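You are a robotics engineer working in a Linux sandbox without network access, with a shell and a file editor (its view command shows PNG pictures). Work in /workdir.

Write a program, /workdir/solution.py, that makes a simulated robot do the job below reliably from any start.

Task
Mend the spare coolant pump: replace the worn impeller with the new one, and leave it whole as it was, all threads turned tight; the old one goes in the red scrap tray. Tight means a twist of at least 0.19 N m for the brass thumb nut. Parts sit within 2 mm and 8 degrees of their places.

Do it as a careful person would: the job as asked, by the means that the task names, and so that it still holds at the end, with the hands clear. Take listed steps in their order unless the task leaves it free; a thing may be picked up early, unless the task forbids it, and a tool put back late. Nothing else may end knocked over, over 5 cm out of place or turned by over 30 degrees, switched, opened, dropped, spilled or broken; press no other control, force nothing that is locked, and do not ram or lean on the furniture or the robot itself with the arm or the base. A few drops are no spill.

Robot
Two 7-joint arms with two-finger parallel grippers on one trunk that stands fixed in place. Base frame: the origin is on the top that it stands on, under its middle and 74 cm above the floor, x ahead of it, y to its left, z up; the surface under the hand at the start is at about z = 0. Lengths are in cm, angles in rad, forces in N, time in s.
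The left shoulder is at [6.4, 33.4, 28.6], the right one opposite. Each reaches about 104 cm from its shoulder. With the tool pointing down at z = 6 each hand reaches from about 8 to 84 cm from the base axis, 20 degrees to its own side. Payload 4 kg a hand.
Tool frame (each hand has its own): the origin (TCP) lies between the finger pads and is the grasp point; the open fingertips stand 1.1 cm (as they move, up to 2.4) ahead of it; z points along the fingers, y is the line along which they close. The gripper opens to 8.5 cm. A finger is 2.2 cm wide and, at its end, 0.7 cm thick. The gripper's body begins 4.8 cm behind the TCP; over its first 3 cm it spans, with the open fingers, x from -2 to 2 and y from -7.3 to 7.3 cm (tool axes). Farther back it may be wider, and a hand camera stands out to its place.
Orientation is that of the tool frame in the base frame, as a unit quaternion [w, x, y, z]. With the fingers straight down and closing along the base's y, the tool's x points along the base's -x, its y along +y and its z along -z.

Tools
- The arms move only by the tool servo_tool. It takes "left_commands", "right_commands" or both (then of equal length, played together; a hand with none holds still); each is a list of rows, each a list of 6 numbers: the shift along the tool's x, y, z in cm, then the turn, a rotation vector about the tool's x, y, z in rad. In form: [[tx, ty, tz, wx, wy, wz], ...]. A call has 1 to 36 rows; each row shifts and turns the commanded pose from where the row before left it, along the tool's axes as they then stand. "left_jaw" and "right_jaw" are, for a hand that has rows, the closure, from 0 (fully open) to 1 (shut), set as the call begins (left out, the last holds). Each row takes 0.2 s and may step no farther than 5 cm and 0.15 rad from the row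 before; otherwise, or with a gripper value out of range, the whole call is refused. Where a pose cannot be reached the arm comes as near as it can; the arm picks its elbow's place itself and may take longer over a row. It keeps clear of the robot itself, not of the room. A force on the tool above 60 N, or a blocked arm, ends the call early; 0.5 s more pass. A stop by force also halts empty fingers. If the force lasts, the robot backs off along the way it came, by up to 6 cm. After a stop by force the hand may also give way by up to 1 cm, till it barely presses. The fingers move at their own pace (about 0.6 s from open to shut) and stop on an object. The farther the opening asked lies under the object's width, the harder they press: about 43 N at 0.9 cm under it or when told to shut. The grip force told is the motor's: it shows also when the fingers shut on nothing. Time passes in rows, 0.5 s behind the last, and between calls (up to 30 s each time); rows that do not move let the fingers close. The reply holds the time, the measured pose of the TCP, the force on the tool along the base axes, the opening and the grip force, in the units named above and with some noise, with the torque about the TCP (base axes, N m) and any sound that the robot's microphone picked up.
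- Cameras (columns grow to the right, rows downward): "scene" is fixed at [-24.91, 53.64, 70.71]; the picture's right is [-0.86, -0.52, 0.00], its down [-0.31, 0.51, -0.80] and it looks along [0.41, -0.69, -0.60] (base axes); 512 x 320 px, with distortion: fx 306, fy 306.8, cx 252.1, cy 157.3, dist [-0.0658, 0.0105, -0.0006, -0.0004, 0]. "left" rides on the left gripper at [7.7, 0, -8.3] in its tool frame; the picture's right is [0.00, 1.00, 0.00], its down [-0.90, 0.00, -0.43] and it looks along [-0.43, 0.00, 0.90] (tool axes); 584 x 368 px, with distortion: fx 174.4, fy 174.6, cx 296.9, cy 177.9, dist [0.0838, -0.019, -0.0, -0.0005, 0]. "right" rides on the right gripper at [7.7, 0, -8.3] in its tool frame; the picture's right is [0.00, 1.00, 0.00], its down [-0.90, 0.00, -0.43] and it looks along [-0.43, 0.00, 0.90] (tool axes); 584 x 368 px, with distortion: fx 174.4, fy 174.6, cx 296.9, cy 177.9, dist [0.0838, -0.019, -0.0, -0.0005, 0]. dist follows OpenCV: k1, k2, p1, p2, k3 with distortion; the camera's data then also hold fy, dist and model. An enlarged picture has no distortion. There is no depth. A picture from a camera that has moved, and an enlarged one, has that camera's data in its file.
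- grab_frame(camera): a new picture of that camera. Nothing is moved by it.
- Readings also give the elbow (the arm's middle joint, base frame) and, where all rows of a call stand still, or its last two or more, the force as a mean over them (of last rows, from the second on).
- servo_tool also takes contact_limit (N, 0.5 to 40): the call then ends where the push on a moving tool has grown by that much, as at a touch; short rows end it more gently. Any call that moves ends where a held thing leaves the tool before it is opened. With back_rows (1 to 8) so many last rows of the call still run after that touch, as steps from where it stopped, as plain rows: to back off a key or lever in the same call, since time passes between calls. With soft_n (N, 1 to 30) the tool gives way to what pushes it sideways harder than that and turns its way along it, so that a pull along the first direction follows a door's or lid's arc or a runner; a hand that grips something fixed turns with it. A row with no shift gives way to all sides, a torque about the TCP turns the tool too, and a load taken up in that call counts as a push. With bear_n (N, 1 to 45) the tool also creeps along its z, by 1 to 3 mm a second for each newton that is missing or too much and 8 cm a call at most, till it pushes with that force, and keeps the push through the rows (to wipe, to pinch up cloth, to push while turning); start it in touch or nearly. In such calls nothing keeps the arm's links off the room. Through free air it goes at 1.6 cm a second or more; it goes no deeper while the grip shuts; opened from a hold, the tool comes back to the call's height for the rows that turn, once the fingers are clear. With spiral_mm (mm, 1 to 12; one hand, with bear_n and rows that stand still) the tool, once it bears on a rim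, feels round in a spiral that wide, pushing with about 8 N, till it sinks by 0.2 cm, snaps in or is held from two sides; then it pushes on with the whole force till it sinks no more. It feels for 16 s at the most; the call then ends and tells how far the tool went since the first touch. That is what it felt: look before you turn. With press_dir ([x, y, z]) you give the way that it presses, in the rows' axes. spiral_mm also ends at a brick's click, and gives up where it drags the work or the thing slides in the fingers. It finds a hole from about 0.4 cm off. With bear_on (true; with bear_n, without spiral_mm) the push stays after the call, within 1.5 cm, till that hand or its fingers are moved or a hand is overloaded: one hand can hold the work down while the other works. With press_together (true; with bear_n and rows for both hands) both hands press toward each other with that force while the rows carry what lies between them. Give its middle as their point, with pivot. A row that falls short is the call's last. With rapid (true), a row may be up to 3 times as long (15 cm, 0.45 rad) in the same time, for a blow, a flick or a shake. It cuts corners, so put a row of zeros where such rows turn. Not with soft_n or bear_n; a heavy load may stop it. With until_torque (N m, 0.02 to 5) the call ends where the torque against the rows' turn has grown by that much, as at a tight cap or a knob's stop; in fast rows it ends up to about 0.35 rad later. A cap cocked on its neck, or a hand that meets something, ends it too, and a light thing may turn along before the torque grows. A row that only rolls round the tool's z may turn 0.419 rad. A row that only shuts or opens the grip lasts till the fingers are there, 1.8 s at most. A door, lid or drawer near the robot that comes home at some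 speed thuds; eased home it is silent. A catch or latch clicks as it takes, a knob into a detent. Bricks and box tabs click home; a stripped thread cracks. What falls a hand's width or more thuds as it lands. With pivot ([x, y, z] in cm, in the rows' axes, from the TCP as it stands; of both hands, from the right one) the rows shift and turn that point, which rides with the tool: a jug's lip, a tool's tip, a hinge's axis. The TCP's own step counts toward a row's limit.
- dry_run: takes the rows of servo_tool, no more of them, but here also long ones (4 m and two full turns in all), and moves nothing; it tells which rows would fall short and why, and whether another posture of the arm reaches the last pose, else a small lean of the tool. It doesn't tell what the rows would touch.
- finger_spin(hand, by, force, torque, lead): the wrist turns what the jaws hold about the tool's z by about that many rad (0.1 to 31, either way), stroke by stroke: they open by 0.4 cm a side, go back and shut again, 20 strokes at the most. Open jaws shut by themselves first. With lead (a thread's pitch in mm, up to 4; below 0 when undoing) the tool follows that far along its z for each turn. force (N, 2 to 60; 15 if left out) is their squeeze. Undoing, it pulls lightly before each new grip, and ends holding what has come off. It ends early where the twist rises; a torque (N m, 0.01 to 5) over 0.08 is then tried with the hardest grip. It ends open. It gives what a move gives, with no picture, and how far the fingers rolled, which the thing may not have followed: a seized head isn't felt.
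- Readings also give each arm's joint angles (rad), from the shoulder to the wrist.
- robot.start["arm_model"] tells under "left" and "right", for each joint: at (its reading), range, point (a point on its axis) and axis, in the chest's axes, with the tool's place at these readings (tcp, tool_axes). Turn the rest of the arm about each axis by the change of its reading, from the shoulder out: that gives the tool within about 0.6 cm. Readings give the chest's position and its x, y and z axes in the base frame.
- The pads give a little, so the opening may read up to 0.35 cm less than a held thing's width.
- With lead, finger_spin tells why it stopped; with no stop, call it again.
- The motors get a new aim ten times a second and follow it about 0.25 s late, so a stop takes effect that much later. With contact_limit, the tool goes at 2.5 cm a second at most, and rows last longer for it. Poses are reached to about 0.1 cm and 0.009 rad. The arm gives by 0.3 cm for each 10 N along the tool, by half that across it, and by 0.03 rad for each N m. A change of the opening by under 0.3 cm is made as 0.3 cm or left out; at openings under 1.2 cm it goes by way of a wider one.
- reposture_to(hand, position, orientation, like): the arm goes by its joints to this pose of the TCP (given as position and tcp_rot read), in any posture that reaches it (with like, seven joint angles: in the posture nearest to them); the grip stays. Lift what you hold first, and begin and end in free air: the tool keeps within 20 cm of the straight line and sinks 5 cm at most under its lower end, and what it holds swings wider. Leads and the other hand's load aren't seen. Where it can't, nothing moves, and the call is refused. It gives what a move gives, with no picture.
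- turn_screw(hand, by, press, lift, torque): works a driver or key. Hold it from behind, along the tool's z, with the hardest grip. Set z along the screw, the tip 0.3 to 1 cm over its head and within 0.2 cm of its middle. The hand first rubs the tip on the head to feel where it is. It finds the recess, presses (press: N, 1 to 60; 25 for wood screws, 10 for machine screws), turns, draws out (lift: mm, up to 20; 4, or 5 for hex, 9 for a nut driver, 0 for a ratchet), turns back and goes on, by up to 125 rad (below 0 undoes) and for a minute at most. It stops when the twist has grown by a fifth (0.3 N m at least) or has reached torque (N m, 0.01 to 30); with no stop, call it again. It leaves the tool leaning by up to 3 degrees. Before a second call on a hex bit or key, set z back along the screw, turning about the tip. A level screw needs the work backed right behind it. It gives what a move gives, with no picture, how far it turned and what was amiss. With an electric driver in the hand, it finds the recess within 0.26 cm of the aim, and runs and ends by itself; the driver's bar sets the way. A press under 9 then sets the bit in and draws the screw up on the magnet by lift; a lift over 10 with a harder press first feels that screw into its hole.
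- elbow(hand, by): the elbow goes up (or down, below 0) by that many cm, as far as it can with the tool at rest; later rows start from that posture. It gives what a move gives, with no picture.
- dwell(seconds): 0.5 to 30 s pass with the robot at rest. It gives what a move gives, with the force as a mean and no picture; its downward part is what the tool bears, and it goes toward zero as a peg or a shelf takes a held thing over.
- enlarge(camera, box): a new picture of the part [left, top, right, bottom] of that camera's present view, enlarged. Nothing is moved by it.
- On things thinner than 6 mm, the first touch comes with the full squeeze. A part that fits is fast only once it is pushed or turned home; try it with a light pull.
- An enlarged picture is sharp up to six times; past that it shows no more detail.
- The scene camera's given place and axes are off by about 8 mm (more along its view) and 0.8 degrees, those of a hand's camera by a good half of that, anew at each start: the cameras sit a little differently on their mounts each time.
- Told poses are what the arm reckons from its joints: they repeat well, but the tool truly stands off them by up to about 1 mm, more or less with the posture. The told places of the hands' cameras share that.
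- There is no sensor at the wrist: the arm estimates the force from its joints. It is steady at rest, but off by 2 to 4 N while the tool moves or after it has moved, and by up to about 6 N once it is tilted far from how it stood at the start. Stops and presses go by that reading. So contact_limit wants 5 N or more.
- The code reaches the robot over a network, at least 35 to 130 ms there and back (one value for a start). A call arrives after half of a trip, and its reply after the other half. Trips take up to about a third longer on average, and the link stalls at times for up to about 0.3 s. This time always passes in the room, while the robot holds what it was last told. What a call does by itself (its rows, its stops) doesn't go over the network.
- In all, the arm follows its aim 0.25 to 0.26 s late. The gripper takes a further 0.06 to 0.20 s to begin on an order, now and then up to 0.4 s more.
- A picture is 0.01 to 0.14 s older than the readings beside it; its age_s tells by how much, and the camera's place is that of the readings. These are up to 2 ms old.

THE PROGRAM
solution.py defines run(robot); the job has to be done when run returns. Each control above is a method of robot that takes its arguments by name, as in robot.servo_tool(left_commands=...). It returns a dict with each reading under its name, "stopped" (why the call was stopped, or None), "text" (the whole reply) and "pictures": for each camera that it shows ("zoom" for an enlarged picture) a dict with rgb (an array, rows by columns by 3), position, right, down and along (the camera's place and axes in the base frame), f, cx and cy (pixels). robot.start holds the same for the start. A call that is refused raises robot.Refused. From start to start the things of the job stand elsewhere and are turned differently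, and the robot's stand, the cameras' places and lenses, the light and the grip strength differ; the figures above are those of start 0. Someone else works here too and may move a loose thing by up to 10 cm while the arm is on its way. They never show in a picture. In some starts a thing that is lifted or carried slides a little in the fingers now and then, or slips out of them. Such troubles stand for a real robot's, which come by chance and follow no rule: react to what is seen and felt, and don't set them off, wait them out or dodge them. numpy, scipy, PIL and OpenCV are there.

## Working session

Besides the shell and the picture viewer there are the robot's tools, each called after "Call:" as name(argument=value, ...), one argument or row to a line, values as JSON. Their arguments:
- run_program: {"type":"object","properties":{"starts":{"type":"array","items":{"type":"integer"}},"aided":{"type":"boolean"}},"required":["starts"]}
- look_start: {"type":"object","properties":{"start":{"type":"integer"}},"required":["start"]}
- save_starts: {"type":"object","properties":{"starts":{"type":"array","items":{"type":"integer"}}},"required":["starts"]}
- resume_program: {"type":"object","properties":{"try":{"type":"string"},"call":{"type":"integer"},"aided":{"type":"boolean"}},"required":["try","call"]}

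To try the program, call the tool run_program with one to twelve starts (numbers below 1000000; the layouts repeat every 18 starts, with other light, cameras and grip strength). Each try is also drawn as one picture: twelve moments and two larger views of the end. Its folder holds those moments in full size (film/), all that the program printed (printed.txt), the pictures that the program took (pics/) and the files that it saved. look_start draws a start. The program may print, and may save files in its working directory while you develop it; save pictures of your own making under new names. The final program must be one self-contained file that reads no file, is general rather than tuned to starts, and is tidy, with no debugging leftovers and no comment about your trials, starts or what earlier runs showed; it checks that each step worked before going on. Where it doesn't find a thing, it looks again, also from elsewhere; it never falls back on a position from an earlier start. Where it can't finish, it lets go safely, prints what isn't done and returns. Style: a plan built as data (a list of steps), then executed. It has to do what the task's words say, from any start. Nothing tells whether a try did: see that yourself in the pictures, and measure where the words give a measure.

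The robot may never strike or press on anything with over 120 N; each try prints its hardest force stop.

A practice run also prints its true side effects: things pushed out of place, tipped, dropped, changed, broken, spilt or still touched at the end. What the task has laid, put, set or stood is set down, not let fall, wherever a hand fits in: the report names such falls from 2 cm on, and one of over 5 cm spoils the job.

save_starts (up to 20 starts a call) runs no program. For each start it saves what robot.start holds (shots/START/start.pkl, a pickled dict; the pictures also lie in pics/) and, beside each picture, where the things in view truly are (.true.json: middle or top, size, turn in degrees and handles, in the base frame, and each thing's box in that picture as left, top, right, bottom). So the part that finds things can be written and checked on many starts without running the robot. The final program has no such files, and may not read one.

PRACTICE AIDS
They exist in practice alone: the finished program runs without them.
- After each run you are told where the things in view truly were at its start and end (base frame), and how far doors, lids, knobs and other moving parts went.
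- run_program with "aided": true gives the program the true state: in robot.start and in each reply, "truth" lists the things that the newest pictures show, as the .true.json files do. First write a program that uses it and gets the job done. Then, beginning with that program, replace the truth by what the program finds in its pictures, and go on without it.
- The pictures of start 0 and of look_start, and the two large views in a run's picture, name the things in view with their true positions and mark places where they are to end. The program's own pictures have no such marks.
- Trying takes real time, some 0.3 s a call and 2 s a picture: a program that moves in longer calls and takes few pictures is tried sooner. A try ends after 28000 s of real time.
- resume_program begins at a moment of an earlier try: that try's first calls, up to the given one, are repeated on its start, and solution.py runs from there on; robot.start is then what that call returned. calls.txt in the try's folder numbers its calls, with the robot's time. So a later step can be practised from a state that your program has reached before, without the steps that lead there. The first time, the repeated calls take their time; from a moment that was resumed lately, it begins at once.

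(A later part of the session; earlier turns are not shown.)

Call:
run_program(
  starts=[6,16,8,10,14,15,17,12,1,9,3,5],
  aided=true,
)

```text
start 6: the program ran to its end; ended at 515 s after 243 calls; force stops 0; side effects: pump impeller is still touched; picture: runs/032_start6/film.png
truly, at the start (base frame, cm): new impeller middle [19.4, 39.4, 1.3], turned -81.0 degrees; pump cover middle [8.8, 10.0, 12.7], turned 90.0 degrees; brass thumb nut middle [8.8, 4.2, 12.5], turned 90.0 degrees; brass thumb nut middle [8.8, 15.8, 12.5], turned 90.0 degrees; red scrap tray top [6.4, -15.1, 0.4], turned 101.0 degrees
truly, at the end (base frame, cm): new impeller middle [20.0, 39.6, 22.3], turned -88.0 degrees; pump cover middle [-6.0, 19.5, 1.8], turned 90.0 degrees; white shaft cap middle [19.4, -9.0, 0.7], turned 90.0 degrees; brass thumb nut middle [18.0, -1.6, 0.8], turned -86.0 degrees; brass thumb nut middle [19.4, 21.0, 0.8], turned 33.0 degrees; worn impeller middle [6.5, -14.9, 1.7], turned 150.0 degrees; red scrap tray top [6.4, -15.1, 0.4], turned 101.0 degrees
unscrew the near nut: the near nut slipped out of the fingers
fit the new impeller: the arm finds no way there
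fit the new impeller: the arm finds no way there
fit the new impeller: the arm finds no way there
fit the new impeller: the arm finds no way there
fit the new impeller: the arm finds no way there
fit the new impeller: the arm finds no way there
fit the new impeller: the arm finds no way there
GAVE UP at 6

start 16: the program ran to its end; ended at 1142 s after 640 calls; force stops 0; side effects: pump nut on the floor; picture: runs/032_start16/film.png
truly, at the start (base frame, cm): new impeller middle [23.4, 35.9, 1.3], turned 172.0 degrees; pump cover middle [13.8, 15.0, 12.7], turned 90.0 degrees; brass thumb nut middle [13.8, 9.2, 12.5], turned 90.0 degrees; brass thumb nut middle [13.8, 20.8, 12.5], turned 90.0 degrees; red scrap tray top [18.5, -9.6, 0.4], turned 62.0 degrees; red scrap tray middle [18.5, -9.6, 1.5], turned 62.0 degrees
truly, at the end (base frame, cm): new impeller middle [13.8, 15.0, 10.6], turned -89.0 degrees; pump cover middle [13.8, 15.1, 12.7], turned 90.0 degrees; white shaft cap middle [13.8, 15.0, 12.6], turned 97.0 degrees; brass thumb nut middle [24.0, 4.5, 0.8], turned 31.0 degrees; worn impeller middle [18.3, -8.9, 1.7], turned 92.0 degrees; red scrap tray top [18.5, -9.6, 0.4], turned 62.0 degrees
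INJECT cap [ 0.4 -0.9 18.3]
pull off the shaft cap: the cap slipped out of the fingers
INJECT new impeller [ 0.1 -0.1 17. ]
fit the new impeller: the new impeller slipped out of the fingers
INJECT far nut [-4.7 -3.2 26. ]
screw the far nut tight: the far nut slipped out of the fingers
screw the far nut tight: the far nut is nowhere to be seen
screw the far nut tight: the far nut is nowhere to be seen
screw the far nut tight: the far nut is nowhere to be seen
screw the far nut tight: the far nut is nowhere to be seen
screw the far nut tight: the far nut is nowhere to be seen
screw the far nut tight: the far nut is nowhere to be seen
GAVE UP at 10

start 8: the program ran to its end; ended at 1036 s after 470 calls; force stops 0; side effects: none; picture: runs/032_start8/film.png
truly, at the start (base frame, cm): new impeller middle [20.1, -30.5, 1.3], turned 54.0 degrees; pump cover middle [11.2, -10.0, 12.7], turned -90.0 degrees; brass thumb nut middle [11.2, -4.2, 12.5], turned -90.0 degrees; brass thumb nut middle [11.2, -15.8, 12.5], turned -90.0 degrees; red scrap tray top [7.5, 16.4, 0.4], turned -74.0 degrees; leaflet middle [50.1, -21.3, 13.3], turned -88.0 degrees
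truly, at the end (base frame, cm): pump cover middle [11.2, -10.0, 12.7], turned 90.0 degrees; brass thumb nut middle [11.2, -4.2, 12.4], turned 129.0 degrees; brass thumb nut middle [11.2, -15.8, 12.4], turned 68.0 degrees; worn impeller middle [8.0, 16.2, 1.7], turned -152.0 degrees; red scrap tray top [7.5, 16.4, 0.4], turned -74.0 degrees; red scrap tray middle [7.5, 16.4, 1.5], turned -74.0 degrees
INJECT near nut [-5.8 -0.1 18.3]
unscrew the near nut: the near nut slipped out of the fingers
unscrew the far nut: the far nut slipped out of the fingers
lift off the cover: the cover slipped out of the fingers
lift off the cover: the fingers did not get down round the cover
screw the near nut tight: the near nut slipped out of the fingers
done

start 10: the program ran to its end; ended at 841 s after 421 calls; force stops 0; side effects: none; picture: runs/032_start10/film.png
truly, at the start (base frame, cm): new impeller middle [17.7, 32.1, 1.3], turned 112.0 degrees; pump cover middle [13.8, 15.0, 12.7], turned 90.0 degrees; brass thumb nut middle [13.8, 9.2, 12.5], turned 90.0 degrees; red scrap tray top [4.3, -16.3, 0.4], turned 78.0 degrees
truly, at the end (base frame, cm): new impeller middle [13.8, 15.0, 10.6], turned 0.0 degrees; pump cover middle [20.9, -6.0, 1.8], turned 90.0 degrees; white shaft cap middle [24.0, 30.8, 0.7], turned -67.0 degrees; brass thumb nut middle [25.7, 24.3, 0.8], turned 37.0 degrees; brass thumb nut middle [25.5, 7.5, 0.8], turned 82.0 degrees; worn impeller middle [4.8, -16.2, 1.7], turned -148.0 degrees; red scrap tray top [4.3, -16.3, 0.4], turned 78.0 degrees; leaflet middle [-18.2, 32.1, 13.3], turned 98.0 degrees
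INJECT worn impeller [-6.9  2.2 17. ]
put the worn impeller in the scrap tray: the worn impeller slipped out of the fingers
INJECT new impeller [ 6.5 -1.5 16.8]
fit the new impeller: the new impeller slipped out of the fingers
INJECT cap [ 5.  -3.9 18.3]
put on the shaft cap: the cap slipped out of the fingers
put on the shaft cap: the cap is nowhere to be seen
put on the shaft cap: the cap has shifted in the fingers
put on the shaft cap: the arm finds no way there
put on the shaft cap: the arm finds no way there
put on the shaft cap: the cap is nowhere to be seen
put on the shaft cap: the cap is nowhere to be seen
GAVE UP at 7

start 14: the program ran to its end; ended at 1113 s after 572 calls; force stops 0; side effects: pump impeller on the floor; picture: runs/032_start14/film.png
truly, at the start (base frame, cm): new impeller middle [18.2, 22.9, 1.3], turned 50.0 degrees; pump cover middle [13.8, 5.0, 12.7], turned 90.0 degrees; brass thumb nut middle [13.8, -0.8, 12.5], turned 90.0 degrees; red scrap tray top [20.3, -15.5, 0.4], turned 93.0 degrees; red scrap tray middle [20.3, -15.5, 1.5], turned 93.0 degrees
truly, at the end (base frame, cm): pump cover middle [6.1, 18.0, 1.8], turned -120.0 degrees; white shaft cap middle [17.0, 14.7, 0.7], turned 95.0 degrees; brass thumb nut middle [25.4, 13.5, 0.8], turned 43.0 degrees; brass thumb nut middle [23.8, 30.0, 0.8], turned 44.0 degrees; worn impeller middle [20.8, -15.1, 1.7], turned 90.0 degrees; red scrap tray top [20.3, -15.5, 0.4], turned 93.0 degrees; red scrap tray middle [20.3, -15.5, 1.5], turned 93.0 degrees; leaflet middle [-20.6, 25.6, 13.3], turned 102.0 degrees
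INJECT cap [ 4.7 -3.8 18.2]
pull off the shaft cap: the cap slipped out of the fingers
INJECT new impeller [ 2.  -0.6 16.9]
fit the new impeller: the new impeller slipped out of the fingers
fit the new impeller: the new impeller is nowhere to be seen
fit the new impeller: the new impeller is nowhere to be seen
fit the new impeller: the new impeller is nowhere to be seen
fit the new impeller: the new impeller is nowhere to be seen
fit the new impeller: the new impeller is nowhere to be seen
fit the new impeller: the new impeller is nowhere to be seen
GAVE UP at 6

start 15: the program ran to its end; ended at 1352 s after 661 calls; force stops 0; side effects: pump nut on the floor; picture: runs/032_start15/film.png
truly, at the start (base frame, cm): new impeller middle [22.6, 28.1, 1.3], turned 41.0 degrees; pump cover middle [13.8, 15.0, 12.7], turned 90.0 degrees; brass thumb nut middle [13.8, 9.2, 12.5], turned 90.0 degrees; brass thumb nut middle [13.8, 20.8, 12.5], turned 90.0 degrees; red scrap tray top [17.1, -10.3, 0.4], turned 112.0 degrees
truly, at the end (base frame, cm): new impeller middle [22.6, 28.1, 1.3], turned 41.0 degrees; pump cover middle [13.8, 15.0, 12.7], turned 90.0 degrees; brass thumb nut middle [13.8, 20.8, 12.5], turned 90.0 degrees; red scrap tray top [17.1, -10.3, 0.4], turned 112.0 degrees; leaflet middle [-16.5, 34.4, 13.3], turned 104.0 degrees; red scrap tray middle [17.1, -10.3, 1.5], turned 112.0 degrees
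INJECT near nut [-0.5 -5.2 18.3]
unscrew the near nut: the near nut slipped out of the fingers
unscrew the near nut: the near nut is nowhere to be seen
unscrew the near nut: the near nut is nowhere to be seen
unscrew the near nut: the near nut is nowhere to be seen
unscrew the near nut: the near nut is nowhere to be seen
unscrew the near nut: the near nut is nowhere to be seen
unscrew the near nut: the near nut is nowhere to be seen
GAVE UP at 1

start 17: the program ran to its end; ended at 1260 s after 675 calls; force stops 0; side effects: pump nut on the floor; picture: runs/032_start17/film.png
truly, at the start (base frame, cm): new impeller middle [17.5, 19.6, 1.3], turned 158.0 degrees; pump cover middle [13.8, 5.0, 12.7], turned 90.0 degrees; brass thumb nut middle [13.8, -0.8, 12.5], turned 90.0 degrees; brass thumb nut middle [13.8, 10.8, 12.5], turned 90.0 degrees; red scrap tray top [17.8, -18.5, 0.4], turned 72.0 degrees; red scrap tray middle [17.8, -18.5, 1.5], turned 72.0 degrees
truly, at the end (base frame, cm): new impeller middle [13.8, 5.0, 10.6], turned -180.0 degrees; pump cover middle [13.7, 5.0, 12.7], turned 90.0 degrees; white shaft cap middle [13.8, 5.0, 12.6], turned 90.0 degrees; brass thumb nut middle [13.8, 10.8, 12.4], turned 14.0 degrees; worn impeller middle [18.0, -18.5, 1.7], turned 22.0 degrees; red scrap tray top [17.7, -18.8, 0.4], turned 72.0 degrees; red scrap tray middle [17.7, -18.8, 1.5], turned 72.0 degrees; leaflet middle [-16.7, 30.4, 13.3], turned 109.0 degrees
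INJECT near nut [-6.1 -0.9 18.3]
unscrew the near nut: the near nut slipped out of the fingers
unscrew the near nut: the near nut slipped out of the fingers
INJECT worn impeller [-6.2 -1.  16.9]
put the worn impeller in the scrap tray: the worn impeller slipped out of the fingers
fit the new impeller: the new impeller is not on its seat
INJECT near nut [-2.5 -3.9 18.3]
screw the near nut tight: the near nut slipped out of the fingers
screw the near nut tight: the near nut is nowhere to be seen
screw the near nut tight: the near nut is nowhere to be seen
screw the near nut tight: the near nut is nowhere to be seen
screw the near nut tight: the near nut is nowhere to be seen
screw the near nut tight: the near nut is nowhere to be seen
screw the near nut tight: the near nut is nowhere to be seen
GAVE UP at 11

start 12: the program ran to its end; ended at 2990 s after 1310 calls; force stops 0; side effects: none; picture: runs/032_start12/film.png
truly, at the start (base frame, cm): new impeller middle [23.4, 55.1, 1.3], turned 110.0 degrees; pump cover middle [13.8, 20.0, 12.7], turned 90.0 degrees; brass thumb nut middle [13.8, 14.2, 12.5], turned 90.0 degrees; red scrap tray top [18.7, -5.3, 0.4], turned 61.0 degrees; red scrap tray middle [18.7, -5.3, 1.5], turned 61.0 degrees
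truly, at the end (base frame, cm): new impeller middle [23.4, 55.1, 1.3], turned 110.0 degrees; pump cover middle [25.5, 30.0, 1.8], turned 90.0 degrees; white shaft cap middle [26.9, 13.5, 0.7], turned 120.0 degrees; brass thumb nut middle [23.9, 9.0, 0.8], turned 62.0 degrees; brass thumb nut middle [1.6, 13.4, 0.8], turned 134.0 degrees; worn impeller middle [13.8, 20.0, 10.6], turned 89.0 degrees; red scrap tray top [18.7, -5.3, 0.4], turned 61.0 degrees; red scrap tray middle [18.7, -5.3, 1.5], turned 61.0 degrees; leaflet middle [-21.2, 31.2, 13.3], turned 108.0 degrees
INJECT worn impeller [-0.  -0.2 15.6]
put the worn impeller in the scrap tray: the worn impeller slipped out of the fingers
put the worn impeller in the scrap tray: the worn impeller is nowhere to be seen
put the worn impeller in the scrap tray: the fingers did not close on the worn impeller
put the worn impeller in the scrap tray: the worn impeller is nowhere to be seen
put the worn impeller in the scrap tray: the worn impeller is nowhere to be seen
put the worn impeller in the scrap tray: the fingers did not close on the worn impeller
put the worn impeller in the scrap tray: the worn impeller is nowhere to be seen
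GAVE UP at 5

start 1: the program ran to its end; ended at 940 s after 436 calls; force stops 0; side effects: none; picture: runs/032_start1/film.png
truly, at the start (base frame, cm): new impeller middle [2.1, 21.5, 1.3], turned 20.0 degrees; pump cover middle [13.8, 15.0, 12.7], turned 90.0 degrees; brass thumb nut middle [13.8, 9.2, 12.5], turned 90.0 degrees; brass thumb nut middle [13.8, 20.8, 12.5], turned 90.0 degrees; red scrap tray top [11.3, -17.0, 0.4], turned 120.0 degrees; red scrap tray middle [11.3, -17.0, 1.5], turned 120.0 degrees
truly, at the end (base frame, cm): pump cover middle [13.8, 15.1, 12.7], turned 90.0 degrees; brass thumb nut middle [13.8, 9.2, 12.4], turned 17.0 degrees; brass thumb nut middle [13.8, 20.8, 12.4], turned 56.0 degrees; worn impeller middle [11.9, -16.5, 1.7], turned 150.0 degrees; red scrap tray top [11.3, -17.0, 0.4], turned 120.0 degrees; red scrap tray middle [11.3, -17.0, 1.5], turned 120.0 degrees
INJECT cap [ 0.  -0.  15.6]
pull off the shaft cap: the cap slipped out of the fingers
done

start 9: the program ran to its end; ended at 25 s after 7 calls; force stops 0; side effects: none; picture: runs/032_start9/film.png
truly, at the start (base frame, cm): new impeller middle [7.5, -23.2, 1.3], turned 144.0 degrees; pump cover middle [11.2, -10.0, 12.7], turned -90.0 degrees; brass thumb nut middle [11.2, -4.2, 12.5], turned -90.0 degrees; brass thumb nut middle [11.2, -15.8, 12.5], turned -90.0 degrees; leaflet middle [30.8, -41.3, 13.3], turned -99.0 degrees
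truly, at the end (base frame, cm): new impeller middle [7.5, -23.2, 1.3], turned 144.0 degrees; pump cover middle [11.2, -10.0, 12.7], turned -90.0 degrees; brass thumb nut middle [11.2, -4.2, 12.5], turned -90.0 degrees; brass thumb nut middle [11.2, -15.8, 12.5], turned -90.0 degrees; leaflet middle [30.8, -41.3, 13.3], turned -99.0 degrees
find the pump, the tray and the new impeller: the pump is nowhere to be seen
find the pump, the tray and the new impeller: the pump is nowhere to be seen
find the pump, the tray and the new impeller: the pump is nowhere to be seen
find the pump, the tray and the new impeller: the pump is nowhere to be seen
find the pump, the tray and the new impeller: the pump is nowhere to be seen
find the pump, the tray and the new impeller: the pump is nowhere to be seen
find the pump, the tray and the new impeller: the pump is nowhere to be seen
GAVE UP at 0

start 3: the program ran to its end; ended at 631 s after 234 calls; force stops 0; side effects: none; picture: runs/032_start3/film.png
truly, at the start (base frame, cm): new impeller middle [25.8, -10.8, 1.3], turned 50.0 degrees; pump cover middle [11.2, -10.0, 12.7], turned -90.0 degrees; brass thumb nut middle [11.2, -4.2, 12.5], turned -90.0 degrees; brass thumb nut middle [11.2, -15.8, 12.5], turned -90.0 degrees; red scrap tray top [21.3, 13.5, 0.4], turned -96.0 degrees; leaflet middle [32.9, -43.3, 13.3], turned -88.0 degrees
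truly, at the end (base frame, cm): new impeller middle [25.8, -10.8, 1.3], turned 50.0 degrees; pump cover middle [34.6, 3.5, 1.8], turned 13.0 degrees; white shaft cap middle [13.6, -10.3, 11.3], turned -52.0 degrees; brass thumb nut middle [24.0, -1.4, 0.8], turned 42.0 degrees; brass thumb nut middle [40.3, -12.0, 0.8], turned 23.0 degrees; worn impeller middle [11.2, -10.0, 10.6], turned -90.0 degrees; red scrap tray top [21.3, 13.5, 0.4], turned -96.0 degrees
INJECT cover [-2.9  6.4 17.5]
lift off the cover: the cover slipped out of the fingers
lift off the cover: the fingers did not get down round the cover
lift off the cover: the fingers did not get down round the cover
lift off the cover: the fingers did not get down round the cover
INJECT cap [-0.3  2.  18.3]
pull off the shaft cap: the cap slipped out of the fingers
pull off the shaft cap: the arm finds no way there
pull off the shaft cap: the arm finds no way there
pull off the shaft cap: the arm finds no way there
pull off the shaft cap: the arm finds no way there
pull off the shaft cap: the arm finds no way there
pull off the shaft cap: the arm finds no way there
GAVE UP at 4

start 5: the program ran to its end; ended at 22 s after 7 calls; force stops 0; side effects: none; picture: runs/032_start5/film.png
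truly, at the start (base frame, cm): new impeller middle [18.1, -29.4, 1.3], turned -167.0 degrees; pump cover middle [11.2, -10.0, 12.7], turned -90.0 degrees; brass thumb nut middle [11.2, -4.2, 12.5], turned -90.0 degrees; brass thumb nut middle [11.2, -15.8, 12.5], turned -90.0 degrees; red scrap tray top [6.9, 17.8, 0.4], turned -95.0 degrees; leaflet middle [42.7, -35.4, 13.3], turned -72.0 degrees
truly, at the end (base frame, cm): new impeller middle [18.1, -29.4, 1.3], turned -167.0 degrees; pump cover middle [11.2, -10.0, 12.7], turned -90.0 degrees; brass thumb nut middle [11.2, -4.2, 12.5], turned -90.0 degrees; brass thumb nut middle [11.2, -15.8, 12.5], turned -90.0 degrees; red scrap tray top [6.9, 17.8, 0.4], turned -95.0 degrees; leaflet middle [42.7, -35.4, 13.3], turned -72.0 degrees
find the pump, the tray and the new impeller: the pump is nowhere to be seen
find the pump, the tray and the new impeller: the pump is nowhere to be seen
find the pump, the tray and the new impeller: the pump is nowhere to be seen
find the pump, the tray and the new impeller: the pump is nowhere to be seen
find the pump, the tray and the new impeller: the pump is nowhere to be seen
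find the pump, the tray and the new impeller: the pump is nowhere to be seen
find the pump, the tray and the new impeller: the pump is nowhere to be seen
GAVE UP at 0
```

```bash
cd /workdir
cat dev/lg.sh; for s in 9 5; do head -12 runs/032_start$s/log.txt; done; ls runs/032_start9 runs/032_start9/*
```

```text
#!/bin/bash
# lg.sh RUN PATTERN before after
grep -v ' pic[0-9]*$' /workdir/runs/$1/log.txt | sed -E 's/stopped in row ([0-9]+) \((left|right) hand\): /S\1 /; s/the force on the tool changed.*/contact/; s/the torque grew.*/torque/; s/ +/ /g; s/servo //' | grep -m${5:-1} -B$3 -A$4 -- "$2" | cut -c1-${W:-190}
== step 0 find the pump, the tray and the new impeller at call 0 t 0 cpu 0
!! find the pump, the tray and the new impeller: the pump is nowhere to be seen
  #1 t4.6 servo l 11 [54.29 -1.08 35.01] y179.9 t0.1 F [1.9 0.  0. ] g 8.53 0 e59 
!! find the pump, the tray and the new impeller: the pump is nowhere to be seen
  #2 t9.2 servo l 10 [54.27 -1.01 39.94] y179.9 t0.2 F [ 0.9  0.2 -0.5] g 8.53 0 e57 
!! find the pump, the tray and the new impeller: the pump is nowhere to be seen
  #3 t12.2 servo l 10 [54.15 -1.02 40.85] y179.8 t0.5 F [1.1 0.8 0.2] g 8.53 0 e57 
!! find the pump, the tray and the new impeller: the pump is nowhere to be seen
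  #4 t15.2 servo l 11 [54.11 -0.94 41.19] y179.8 t0.6 F [1.4 0.7 0.5] g 8.53 0 e57 
!! find the pump, the tray and the new impeller: the pump is nowhere to be seen
  #5 t18.2 servo l 11 [53.96 -0.86 41.57] y179.8 t1.1 F [2.1 0.2 0.8] g 8.53 0 e57 
!! find the pump, the tray and the new impeller: the pump is nowhere to be seen
== step 0 find the pump, the tray and the new impeller at call 0 t 0 cpu 0
!! find the pump, the tray and the new impeller: the pump is nowhere to be seen
  #1 t3.4 servo l 10 [45.36 -6.91 43.77] y-180.0 t0.7 F [-0.3 -1.  -2.4] g 8.5 0 e60 
!! find the pump, the tray and the new impeller: the pump is nowhere to be seen
  #2 t6.3 servo l 10 [45.28 -6.87 44.19] y-180.0 t0.7 F [-2.1 -0.5 -1.1] g 8.5 0 e60 
!! find the pump, the tray and the new impeller: the pump is nowhere to be seen
  #3 t9.2 servo l 10 [45.15 -6.79 44.51] y-180.0 t1.3 F [-1.6 -0.1 -1.9] g 8.5 0 e60 
!! find the pump, the tray and the new impeller: the pump is nowhere to be seen
  #4 t12.2 servo l 11 [45.1  -6.68 44.79] y-180.0 t1.7 F [-1.  -1.1 -1.9] g 8.5 0 e61 
!! find the pump, the tray and the new impeller: the pump is nowhere to be seen
  #5 t15.4 servo l 11 [44.94 -6.63 45.19] y-180.0 t1.7 F [ 0.2 -0.6 -1. ] g 8.5 0 e61 
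!! find the pump, the tray and the new impeller: the pump is nowhere to be seen
runs/032_start9/calls.txt
runs/032_start9/film.png
runs/032_start9/log.txt
runs/032_start9/pics.pkl
runs/032_start9/printed.txt
runs/032_start9/solution.py
runs/032_start9/state0.bin

runs/032_start9:
calls.txt
film
film.png
log.txt
pics
pics.pkl
printed.txt
solution.py
state0.bin

runs/032_start9/film:
00_0s.png
01_0s.png
02_9s.png
03_9s.png
04_9s.png
05_15s.png
06_15s.png
07_21s.png
08_21s.png
09_21s.png
10_25s.png
11_25s.png

runs/032_start9/pics:
000_left.json
000_left.png
000_right.json
000_right.png
000_scene.json
000_scene.png
```

```bash
cd /workdir && W=220 dev/lg.sh 032_start6 '== step 6' 0 50 1; W=220 dev/lg.sh 032_start6 'near nut slipped' 8 22 1
```

```text
== step 6 fit the new impeller at call 197 t 427.8 cpu 38
 #199 t431.3 r 9 [19.99 0.05 36.01] y0.2 t0.3 F [-0.8 -0.9 2.2] g 3.47 0 e70 
 #200 t436.8 repos l 0 [30.97 35.37 77.43] y147.2 t48.2 F [-1.2 1.7 -2. ] g 8.53 0 e69 
 #202 t441.8 r 20 [20.28 39.16 8.42] y104.9 t15.2 F [-0.5 1. 2.6] g 3.47 0 e47 
 locate impeller_edges [19.44 39.4 -0.02] y98.4 t0.1 sup 0.98 d [-0.71 0.02 -0.02]
 inspect new impeller [19.44 39.4 0. ] y98.4 t0.0 true [([19.4, 39.4, 1.3], -81.0, 0)]
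 #206 t444.4 r 1 [19.52 39.24 8.23] y104.9 t7.5 F [-0.3 1.1 2.7] g 3.47 0 e43 
 locate impeller_edges [19.45 39.39 -0.03] y98.4 t0.1 sup 1.00 d [ 0.02 -0.01 -0.03]
 inspect new impeller [19.45 39.39 0. ] y98.4 t0.0 true [([19.4, 39.4, 1.3], -81.0, 0)]
 #209 t448.1 r 9 [19.53 39.24 4.22] y104.9 t7.4 F [-1.5 1. 0.9] g 3.47 0 e42 
 #210 t449.1 r 1 [19.53 39.26 4.26] y104.9 t7.5 F [-1.4 1.2 1.7] g 2.18 44 e42 
 #211 t450.3 r 3 [19.46 39.23 5.36] y104.9 t7.5 F [-0.5 0.9 2.3] g 2.18 45 e42 
!! fit the new impeller: the arm finds no way there
 #212 t454.7 r 11 [19.54 39.24 10.41] y104.9 t7.5 F [-1. 0.3 0.3] g 2.18 45 e44 
 #214 t457.9 r 1 [19.49 39.25 8.1 ] y104.9 t7.5 F [-2. 2.7 0.7] g 3.47 0 e43 
 locate impeller_edges [19.47 39.43 -0.04] y91.6 t0.1 sup 1.00 d [ 0.02 0.04 -0.04]
 inspect new impeller [19.47 39.43 0. ] y91.6 t0.0 true [([19.5, 39.4, 1.3], -88.0, 0)]
 #217 t461.6 r 9 [19.47 39.23 4.13] y104.9 t7.5 F [-2.6 -0.5 1.7] g 3.47 0 e42 
 #218 t462.8 r 1 [19.5 39.24 4.13] y104.9 t7.5 F [-2. -0.3 1.4] g 2.18 44 e42 
 #219 t463.9 r 3 [19.46 39.21 5.2 ] y104.9 t7.5 F [-1.1 0.5 2.9] g 2.18 45 e42 
!! fit the new impeller: the arm finds no way there
 #220 t468.3 r 11 [19.46 39.21 10.18] y104.9 t7.5 F [-2.2 1. 0.1] g 2.18 45 e44 
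 #222 t471.6 r 1 [19.55 39.35 8.13] y104.9 t7.7 F [-0.7 0.2 4.5] g 3.47 0 e44 
 locate impeller_edges [19.41 39.47 -0.04] y93.4 t0.1 sup 0.98 d [-0.06 0.04 -0.04]
 inspect new impeller [19.41 39.47 0. ] y93.4 t0.0 true [([19.4, 39.5, 1.3], -86.0, 0)]
 #225 t475.4 r 9 [19.55 39.24 4.1 ] y104.9 t7.7 F [0.1 0.2 2.1] g 3.47 0 e42 
 #226 t476.5 r 1 [19.45 39.25 4.13] y105.4 t7.6 F [-0.6 0.5 1.8] g 2.18 44 e42 
 #227 t477.7 r 3 [19.44 39.22 5.15] y105.4 t7.6 F [-1.1 -0.3 -0.1] g 2.18 45 e42 
!! fit the new impeller: the arm finds no way there
 #228 t482.2 r 11 [19.44 39.2 10.17] y105.4 t7.6 F [-2.2 0. 0. ] g 2.18 45 e44 
 #230 t485.8 r 1 [19.53 39.2 8.28] y104.9 t15.0 F [-0.7 0.3 2.9] g 3.47 0 e47 
 locate impeller_edges [19.89 39.55 -0.03] y92.0 t0.1 sup 0.99 d [ 0.48 0.08 -0.03]
 inspect new impeller [19.89 39.55 0. ] y92.0 t0.0 true [([19.9, 39.6, 1.3], -88.0, 0)]
 #234 t490.2 r 11 [20.1 39.3 8.29] y119.9 t15.0 F [-0.3 1.1 2. ] g 3.47 0 e45 
 locate impeller_edges [19.86 39.55 -0.01] y92.1 t0.0 sup 0.86 d [-0.03 0. -0.01]
 inspect new impeller [19.86 39.55 0. ] y92.1 t0.0 true [([19.9, 39.6, 1.3], -88.0, 0)]
 #237 t493.9 r 9 [19.95 39.31 4.26] y119.8 t14.7 F [-0.3 0.8 1.2] g 3.47 0 e43 
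 #238 t494.9 r 1 [19.98 39.32 4.3 ] y119.8 t14.9 F [0. 1.3 2.8] g 2.21 45 e43 
 #239 t496.1 r 3 [19.98 39.35 5.3 ] y120.0 t14.8 F [-2. 0.6 1.2] g 2.21 45 e43 
!! fit the new impeller: the arm finds no way there
 #240 t500.4 r 11 [19.96 39.42 10.35] y120.2 t14.9 F [-1.8 0.4 0.2] g 2.21 44 e45 
!! fit the new impeller: the arm finds no way there
 #241 t505.2 r 11 [20.02 39.38 15.39] y120.2 t14.9 F [-2.5 1.1 1.1] g 2.21 45 e47 
!! fit the new impeller: the arm finds no way there
 #242 t510.1 r 11 [20.08 39.38 20.39] y120.2 t14.9 F [-2.3 -0.6 0.3] g 2.21 45 e48 
!! fit the new impeller: the arm finds no way there
 #243 t515.2 r 11 [20.11 39.38 25.28] y120.2 t14.9 F [-0.3 0. 0.1] g 2.21 44 e47 
!! GAVE UP at 6
 #64 t116.8 r 19 [ 8.86 4.21 14.91] y175.8 t0.1 F [3.6 0.4 5.7] g 2.45 45 e66 
 #65 t121.7 r 19 [ 8.71 4.18 14.84] y-54.3 t0.2 F [-1. -0.9 2.9] g 3.71 0 e67 
 #66 t126.5 r 19 [ 8.83 4.21 14.89] y176.1 t0.1 F [-1. 1.7 2.1] g 2.48 45 e66 
 #67 t131.2 r 19 [ 8.7 4.24 14.87] y-54.3 t0.1 F [-0.2 -0.3 1.6] g 3.67 0 e67 
 #68 t135.8 r 19 [ 8.86 4.21 14.91] y175.6 t0.0 F [1.4 1.7 0.9] g 2.48 44 e66 
 #69 t140.5 r 19 [ 8.76 4.2 15.02] y-54.2 t0.2 F [-0.8 0.5 1. ] g 3.71 0 e66 
 #70 t145.4 r 19 [ 8.78 4.21 15.3 ] y175.9 t0.1 F [-1.8 0.9 1.7] g 2.45 45 e66 
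 #71 t148.0 r 7 [ 8.8 4.23 16.18] y175.8 t0.1 F [-0.2 0.4 3. ] g 0.0 35 e66 ['S7 contact
!! unscrew the near nut: the near nut slipped out of the fingers
 #72 t149.4 r 1 [ 8.8 4.22 16.22] y175.8 t0.0 F [-0.9 -0.7 4.5] g 1.29 0 e66 
 #73 t152.2 r 11 [ 8.82 4.2 21.23] y175.6 t0.2 F [-1.3 0.1 1.1] g 1.29 0 e68 
 #75 t158.2 r 26 [ 8.79 4.21 26.93] y0.3 t0.3 F [-0.6 1.1 0.8] g 1.29 0 e70 
 #80 t163.3 r 2 [ 8.52 4.23 21.79] y-0.2 t0.3 F [-0.3 0.1 2.1] g 1.29 0 e69 
 #84 t168.2 r 15 [ 8.57 4.21 21.82] y89.8 t0.3 F [-0.8 0. 2.3] g 1.29 0 e69 
 examine near nut [ 8.53 4.17 12.8 ] -> [ 8.78 4.25 13.06] t2 b-91 true [([8.8, 4.2, 13.1], -124.0, 0), ([8.8, 15.8, 12.5], 90.0, 0)]
 #88 t189.1 r 10 [ 8.81 4.22 19. ] y35.7 t0.2 F [0.3 2.3 2.5] g 3.67 0 e69 
 #89 t191.5 r 9 [ 8.81 4.22 15.09] y35.9 t0.2 F [-1.8 2.4 1.4] g 3.67 0 e68 
 #94 t194.1 r 9 [ 8.81 4.2 15.09] y-54.8 t0.3 F [-0.4 -0.8 1.3] g 3.67 0 e68 
 #95 t198.8 r 19 [ 8.8 4.2 15.37] y175.4 t0.3 F [ 0.3 -2.1 2.3] g 2.45 45 e64 
 #96 t200.1 r 7 [ 8.8 4.22 15.37] y175.5 t0.2 F [ 0.9 -0.3 2.6] g 2.45 45 e64 ['S4 contact
 #97 t200.8 r 1 [ 8.82 4.18 15.37] y175.5 t0.3 F [ 0.5 -1.5 2.6] g 2.45 45 e64 
 #98 t205.6 r 19 [ 8.72 4.21 15.03] y-54.7 t0.3 F [ 0.4 -0.2 1.5] g 3.71 0 e68 
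 #99 t210.5 r 19 [ 8.85 4.25 15.4 ] y175.5 t0.3 F [ 0.6 -1. 1.8] g 2.48 44 e66 
 #100 t212.4 r 7 [ 8.82 4.21 16.16] y175.6 t0.3 F [-0.5 -0.4 1. ] g 2.48 44 e66 
 #101 t213.8 r 4 [ 8.82 4.29 17.47] y175.6 t0.3 F [-0.5 -0.3 1.2] g 2.48 45 e67 
 #103 t221.9 r 31 [17.98 -1.53 14.71] y-24.2 t0.2 F [-0.2 0.9 1.6] g 2.45 45 e69 
 #105 t223.2 r 3 [17.96 -1.5 6.67] y-24.2 t0.2 F [-0.8 -0.5 1.7] g 2.45 45 e66 
 #106 t228.0 r 22 [17.98 -1.54 2.77] y-24.2 t0.2 F [0. 0.8 1.5] g 2.45 45 e63 ['S21 contact
 #107 t229.0 r 1 [17.98 -1.54 2.76] y-24.2 t0.2 F [-0.1 1.3 0.7] g 3.71 0 e63 
 #108 t230.2 r 3 [17.98 -1.54 6.82] y-24.2 t0.3 F [ 0.1 -1.8 1.5] g 3.71 0 e66 
 locate nut_edges [18.04 -1.57 0.03] y29.7 t0.0 sup 0.88 d [ 0.07 -0.03 0.03]
```

```bash
cd /workdir && grep -E '^  #(4[0-9]|5[0-9]|6[0-3]|71|96) ' runs/032_start6/log.txt | cut -c1-330; echo; grep -B4 -h 'slipped out' runs/032_start{8,17}/log.txt | grep -v pic | cut -c1-200
```

```text
  #41 t44.2 servo r 3 [ 9.13  8.32 29.99] y150.3 t0.1 F [0.8 1.1 0.2] g 8.53 0 e69 
  #43 enlarge pic12
  #45 t50.0 servo r 17 [ 8.74  4.19 18.49] y45.6 t0.3 F [-0.8 -0.1  1.7] g 3.77 0 e69 
  #46 t52.4 servo r 9 [ 8.76  4.2  14.37] y45.6 t0.3 F [-1.   0.1 -0.2] g 3.77 0 e68 
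  #51 t55.0 servo r 9 [ 8.82  4.19 14.47] y-54.7 t0.4 F [ 0.1 -0.8  0.8] g 3.77 0 e65 
  #52 t59.7 servo r 19 [ 8.83  4.21 14.52] y175.9 t0.2 F [-1.  -0.7  3.9] g 2.45 45 e67 
  #53 t64.5 servo r 19 [ 8.73  4.25 14.41] y-54.3 t0.1 F [0.1 1.3 2.3] g 3.71 0 e66 
  #54 t69.1 servo r 19 [ 8.87  4.2  14.48] y176.1 t0.1 F [ 1.5 -0.8  1.8] g 2.48 44 e66 
  #55 t73.8 servo r 19 [ 8.7   4.19 14.56] y-54.5 t0.2 F [-0.4  0.5  0.9] g 3.67 0 e66 
  #56 t78.6 servo r 19 [ 8.83  4.21 14.64] y175.6 t0.2 F [-1.9 -1.8  2.1] g 2.45 45 e66 
  #57 t83.3 servo r 19 [ 8.79  4.26 14.6 ] y-54.2 t0.4 F [ 0.4  1.  -0.2] g 3.77 0 e66 
  #58 t88.0 servo r 19 [ 8.89  4.22 14.64] y176.1 t0.1 F [ 1.9 -1.1  0.8] g 2.45 44 e66 
  #59 t92.8 servo r 19 [ 8.73  4.18 14.6 ] y-54.3 t0.1 F [-1.2 -0.3  0.9] g 3.71 0 e67 
  #60 t97.8 servo r 19 [ 8.82  4.22 14.68] y175.6 t0.1 F [1.5 2.6 0. ] g 2.48 45 e66 
  #61 t102.5 servo r 19 [ 8.72  4.21 14.68] y-54.5 t0.1 F [-0.1  0.3  0.9] g 3.67 0 e66 
  #62 t107.3 servo r 19 [ 8.87  4.23 14.7 ] y176.1 t0.1 F [ 1.3 -2.3  2.5] g 2.45 45 e66 
  #63 t112.0 servo r 19 [ 8.74  4.26 14.87] y-54.6 t0.1 F [-0.2 -0.7  0.3] g 3.71 0 e66 
  #71 t148.0 servo r 7 [ 8.8   4.23 16.18] y175.8 t0.1 F [-0.2  0.4  3. ] g 0.0 35 e66 ['stopped in row 7 (right hand): the force on the tool changed by as much as was asked; the commanded pose now l']
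  #96 t200.1 servo r 7 [ 8.8   4.22 15.37] y175.5 t0.2 F [ 0.9 -0.3  2.6] g 2.45 45 e64 ['stopped in row 4 (right hand): the force on the tool changed by as much as was asked; the commanded pose now l']

  #74 t152.5 servo l 3 [11.12 -4.22 21.01] y38.1 t0.2 F [-0.5  0.2 -1.1] g 2.48 47 e69 
!! INJECT near nut [-5.8 -0.1 18.3]
  #75 t153.5 servo l 2 [13.87 -1.83 20.96] y25.0 t0.2 F [-0.7  0.1 -0.1] g 3.37 0 e69 
  #76 t154.6 servo l 1 [13.85 -1.83 20.96] y25.0 t0.1 F [-0.7  0.4  0.1] g 0.0 37 e69 
!! unscrew the near nut: the near nut slipped out of the fingers
--
  #140 t322.3 servo l 4 [ 11.21 -15.84  17.37] y36.6 t0.7 F [-0.2 -0.4 -0.2] g 2.48 47 e62 
  #142 t326.4 servo l 11 [ 29.97 -27.09  14.81] y-4.0 t0.2 F [-0.4 -0.8  0.6] g 2.48 47 e52 
  #144 t327.8 servo l 3 [ 29.99 -26.98   6.69] y-4.0 t0.3 F [-0.8 -1.1  0.3] g 0.0 35 e49 ['stopped in row 3 (left hand): the held thing left the tool; the commanded pose is now the measured one']
!! unscrew the far nut: the far nut slipped out of the fingers
--
  #187 t413.6 servo l 9 [11.17 -9.99 14.4 ] y0.0 t0.2 F [0.1 0.3 0.4] g 5.12 0 e65 
  #188 t415.3 servo l 1 [ 11.12 -10.04  14.44] y0.1 t0.2 F [-0.5  0.6  1.4] g 3.76 47 e65 
  #189 t417.6 servo l 9 [ 11.18 -10.05  17.77] y0.0 t0.1 F [-0.1  0.7 -2.9] g 3.76 47 e66 
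  #191 t420.2 servo l 8 [ 27.03 -13.57  15.68] y0.1 t0.1 F [0.1 1.  0.7] g 0.0 38 e61 ['stopped in row 8 (left hand): the held thing left the tool; the commanded pose is now the measured one']
!! lift off the cover: the cover slipped out of the fingers
--
  #385 t831.9 servo l 9 [22.54  0.12  2.77] y0.1 t0.4 F [ 0.  -0.2  1.6] g 3.72 0 e62 
  #386 t833.0 servo l 1 [22.53  0.12  2.78] y0.1 t0.1 F [-0.5 -0.1  1.5] g 2.4 47 e62 
  #387 t834.2 servo l 3 [22.52  0.12  3.8 ] y0.0 t0.1 F [-1.2  0.1  0.1] g 2.4 46 e63 
  #389 t835.4 servo l 10 [22.5   0.23 14.11] y0.1 t0.2 F [-0.7  1.1  0.5] g 0.0 36 e68 ['stopped in row 4 (left hand): the held thing left the tool; the commanded pose is now the measured one']
!! screw the near nut tight: the near nut slipped out of the fingers
--
  #74 t151.9 servo r 5 [14.68 -1.08 21.  ] y172.0 t0.2 F [1.6 1.3 0.4] g 2.49 46 e69 
!! INJECT near nut [-6.1 -0.9 18.3]
  #75 t152.9 servo r 2 [15.56 -1.34 21.01] y157.0 t0.3 F [ 0.6 -1.   0.3] g 3.36 0 e69 ['heard: thud, thud']
  #76 t154.0 servo r 1 [15.57 -1.35 21.01] y157.2 t0.3 F [ 0.5 -0.9  0.4] g 0.0 38 e69 
!! unscrew the near nut: the near nut slipped out of the fingers
--
  #95 t197.0 servo r 1 [22.58 -3.91  2.72] y-32.9 t44.9 F [ 0.7 -1.3  0.5] g 2.49 47 e54 
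  #96 t198.2 servo r 3 [22.53 -3.91  3.72] y-32.9 t44.9 F [ 2.3  0.5 -0.7] g 2.49 46 e55 
  #98 t207.1 servo r 36 [25.47  6.23 20.94] y79.3 t11.9 F [-0.1  0.4  0.4] g 2.49 47 e68 
  #99 t210.3 servo r 21 [26.7  10.26 20.95] y123.5 t34.2 F [0.1 0.6 0.8] g 0.0 37 e59 ['heard: thud', 'stopped in row 13 (right hand): the held thing left the tool; the commanded pose is now the measu
!! unscrew the near nut: the near nut slipped out of the fingers
--
  #187 t421.9 servo r 3 [15.11 -1.22 20.99] y0.1 t4.0 F [ 1.1 -1.2 -1.1] g 2.19 46 e70 
!! INJECT worn impeller [-6.2 -1.  16.9]
  #188 t422.9 servo r 2 [15.82 -4.68 21.04] y-0.2 t6.4 F [ 2.  -0.6  2. ] g 3.21 0 e70 ['heard: thud']
  #189 t424.4 servo r 1 [15.82 -4.67 21.03] y-0.2 t6.5 F [ 1.5 -0.7  1. ] g 0.0 38 e70 
!! put the worn impeller in the scrap tray: the worn impeller slipped out of the fingers
--
  #390 t803.6 servo r 9 [17.64  2.59 21.01] y-7.2 t0.2 F [-0.1 -0.3  1.2] g 2.49 46 e69 
!! INJECT near nut [-2.5 -3.9 18.3]
  #391 t804.6 servo r 2 [13.73 -0.76 21.  ] y-4.0 t0.2 F [ 0.1 -0.4  1.3] g 3.36 0 e70 ['heard: thud']
  #392 t805.8 servo r 1 [13.77 -0.71 21.02] y-3.7 t0.1 F [ 1.1 -0.8  1.3] g 0.0 38 e70 ['heard: thud, thud']
!! screw the near nut tight: the near nut slipped out of the fingers
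```

```bash
cd /workdir && grep -E 'examine|!!|inspect' runs/032_start12/log.txt | sed -n '5,32p' | cut -c1-170; echo ---10; grep -E 'examine|!!|inspect|held' runs/032_start10/log.txt | sed -n '5,50p' | cut -c1-170
```

```text
    inspect cap [26.97 13.48  0.  ] y119.8 t0.0 true [([26.9, 13.5, 0.7], 120.0, 0)]
!! INJECT worn impeller [-0.  -0.2 15.6]
!! put the worn impeller in the scrap tray: the worn impeller slipped out of the fingers
    examine worn impeller [14.93 19.58 12.8 ] -> None true [([13.8, 20.0, 10.6], 90.0, 0)]
    examine worn impeller [11.03 21.33  0.87] -> None true [([13.8, 20.0, 10.6], 90.0, 0)]
    examine worn impeller [19.7  -6.7   0.87] -> None true [([13.8, 20.0, 10.6], 90.0, 0)]
    examine worn impeller [15.84 20.08  0.87] -> None true [([13.8, 20.0, 10.6], 90.0, 0)]
    examine worn impeller [12.96 19.94 12.8 ] -> None true [([13.8, 20.0, 10.6], 90.0, 0)]
    examine worn impeller [18.15 -7.09  0.87] -> None true [([13.8, 20.0, 10.6], 90.0, 0)]
    examine worn impeller [19.39 -4.11  0.87] -> None true []
    examine worn impeller [12.76 16.82  0.87] -> None true [([13.8, 20.0, 10.6], 90.0, 0)]
    examine worn impeller [14.28 21.06 12.8 ] -> None true [([13.8, 20.0, 10.6], 90.0, 0)]
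    examine worn impeller [15.1  18.87 12.8 ] -> None true [([13.8, 20.0, 10.6], 90.0, 0)]
    examine worn impeller [10.46 23.8   0.87] -> None true [([13.8, 20.0, 10.6], 90.0, 0)]
    examine worn impeller [19.31 -5.47  0.87] -> None true [([13.8, 20.0, 10.6], 90.0, 0)]
    examine worn impeller [15.08 19.68 12.8 ] -> None true [([13.8, 20.0, 10.6], 90.0, 0)]
    examine worn impeller [10.34 20.74  0.87] -> None true [([13.8, 20.0, 10.6], 90.0, 0)]
    examine worn impeller [19.27 -6.28  0.87] -> None true [([13.8, 20.0, 10.6], 90.0, 0)]
    examine worn impeller [14.97 18.23 12.8 ] -> None true [([13.8, 20.0, 10.6], 90.0, 0)]
    examine worn impeller [10.18 28.36  0.87] -> None true [([13.8, 20.0, 10.6], 90.0, 0)]
    examine worn impeller [19.54 -4.82  0.87] -> None true [([13.8, 20.0, 10.6], 90.0, 0)]
    examine worn impeller [22.27 -7.45  0.87] -> None true [([13.8, 20.0, 10.6], 90.0, 0)]
    examine worn impeller [13.39 19.55 12.8 ] -> None true [([13.8, 20.0, 10.6], 90.0, 0)]
    examine worn impeller [14.79 21.42  0.87] -> None true [([13.8, 20.0, 10.6], 90.0, 0)]
    examine worn impeller [18.51 -5.03  0.87] -> None true [([13.8, 20.0, 10.6], 90.0, 0)]
    examine worn impeller [14.6  20.54 12.8 ] -> None true [([13.8, 20.0, 10.6], 90.0, 0)]
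    examine worn impeller [11.19 18.76  0.87] -> None true [([13.8, 20.0, 10.6], 90.0, 0)]
    examine worn impeller [18.94 -2.6   0.87] -> None true [([13.8, 20.0, 10.6], 90.0, 0)]
---10
    inspect cap [25.47 30.07  0.  ] y59.3 t0.0 true [([25.4, 30.1, 0.7], 60.0, 0)]
!! INJECT worn impeller [-6.9  2.2 17. ]
!! put the worn impeller in the scrap tray: the worn impeller slipped out of the fingers
    examine worn impeller [11.46  0.99  0.87] -> None true [([12.1, 1.4, 1.7], -95.0, 142)]
    examine worn impeller [  4.17 -18.35   0.87] -> None true [([12.1, 1.4, 1.7], -95.0, 142)]
    examine worn impeller [11.98  0.82  0.87] -> [12.14  1.41  1.53] t147 b46 true [([12.1, 1.4, 1.7], -95.0, 142)]
    examine worn impeller [  4.95 -16.23   0.87] -> [  4.77 -16.14   1.7 ] t178 b-160 true [([4.8, -16.2, 1.7], -148.0, 180)]
    inspect new impeller [17.72 32.14  0.  ] y112.0 t0.0 true [([17.7, 32.1, 1.3], 112.0, 0)]
    inspect new impeller [17.74 32.12  0.  ] y111.4 t0.0 true [([17.7, 32.1, 1.3], 112.0, 0)]
!! INJECT new impeller [ 6.5 -1.5 16.8]
!! fit the new impeller: the new impeller slipped out of the fingers
    examine new impeller [30.04 26.93  0.87] -> [30.11 27.06  1.3 ] t1 b66 true [([30.1, 27.1, 1.3], -17.0, 0)]
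    inspect new impeller [30.09 27.08  0.  ] y72.4 t0.0 true [([30.1, 27.1, 1.3], -17.0, 0)]
    held [-0.    0.    4.02] y-72.5 t0.2 true [([13.9, 15.0, 16.8], 0.0, 0)]
    inspect new impeller [13.82 14.96  9.3 ] y89.3 t0.0 true [([13.8, 15.0, 10.6], 0.0, 0)]
    inspect cap [25.46 30.06  0.  ] y59.1 t0.0 true [([25.4, 30.1, 0.7], 60.0, 0)]
!! INJECT cap [ 5.  -3.9 18.3]
!! put on the shaft cap: the cap slipped out of the fingers
    examine cap [13.99 20.65 12.8 ] -> None true [([24.3, 22.4, 0.8], 145.0, 90)]
    examine cap [ 9.93 24.02  0.47] -> None true [([24.3, 22.4, 0.8], 145.0, 90)]
    examine cap [9.61 6.13 0.47] -> None true [([24.3, 22.4, 0.8], 145.0, 90)]
    examine cap [24.42 22.5   0.47] -> [24.3  22.38  0.76] t88 b-127 true [([24.3, 22.4, 0.8], 145.0, 90)]
!! put on the shaft cap: the cap is nowhere to be seen
    examine cap [25.46 31.72  0.47] -> [25.55 31.55  0.81] t89 b-59 true [([25.5, 31.6, 0.8], -149.0, 90)]
    examine cap [27.02  1.52  0.47] -> [27.1   1.48  0.71] t0 b51 true [([27.1, 1.5, 0.7], -50.0, 0)]
    inspect cap [27.1   1.51  0.  ] y-0.2 t0.0 true [([27.1, 1.5, 0.7], -50.0, 0)]
!! put on the shaft cap: the cap has shifted in the fingers
    inspect cap [26.51 32.07  0.  ] y-30.6 t0.0 true [([26.5, 32.1, 0.7], -72.0, 0)]
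    inspect cap [26.51 32.06  0.  ] y-30.8 t0.0 true [([26.5, 32.1, 0.7], -72.0, 0)]
!! put on the shaft cap: the arm finds no way there
    inspect cap [26.66 32.03  0.  ] y-31.0 t0.0 true [([26.6, 32.0, 0.7], -75.0, 0)]
!! put on the shaft cap: the arm finds no way there
    inspect cap None true [([24.0, 30.8, 0.7], -67.0, 180)]
!! put on the shaft cap: the cap is nowhere to be seen
!! put on the shaft cap: the cap is nowhere to be seen
!! GAVE UP at 7
```

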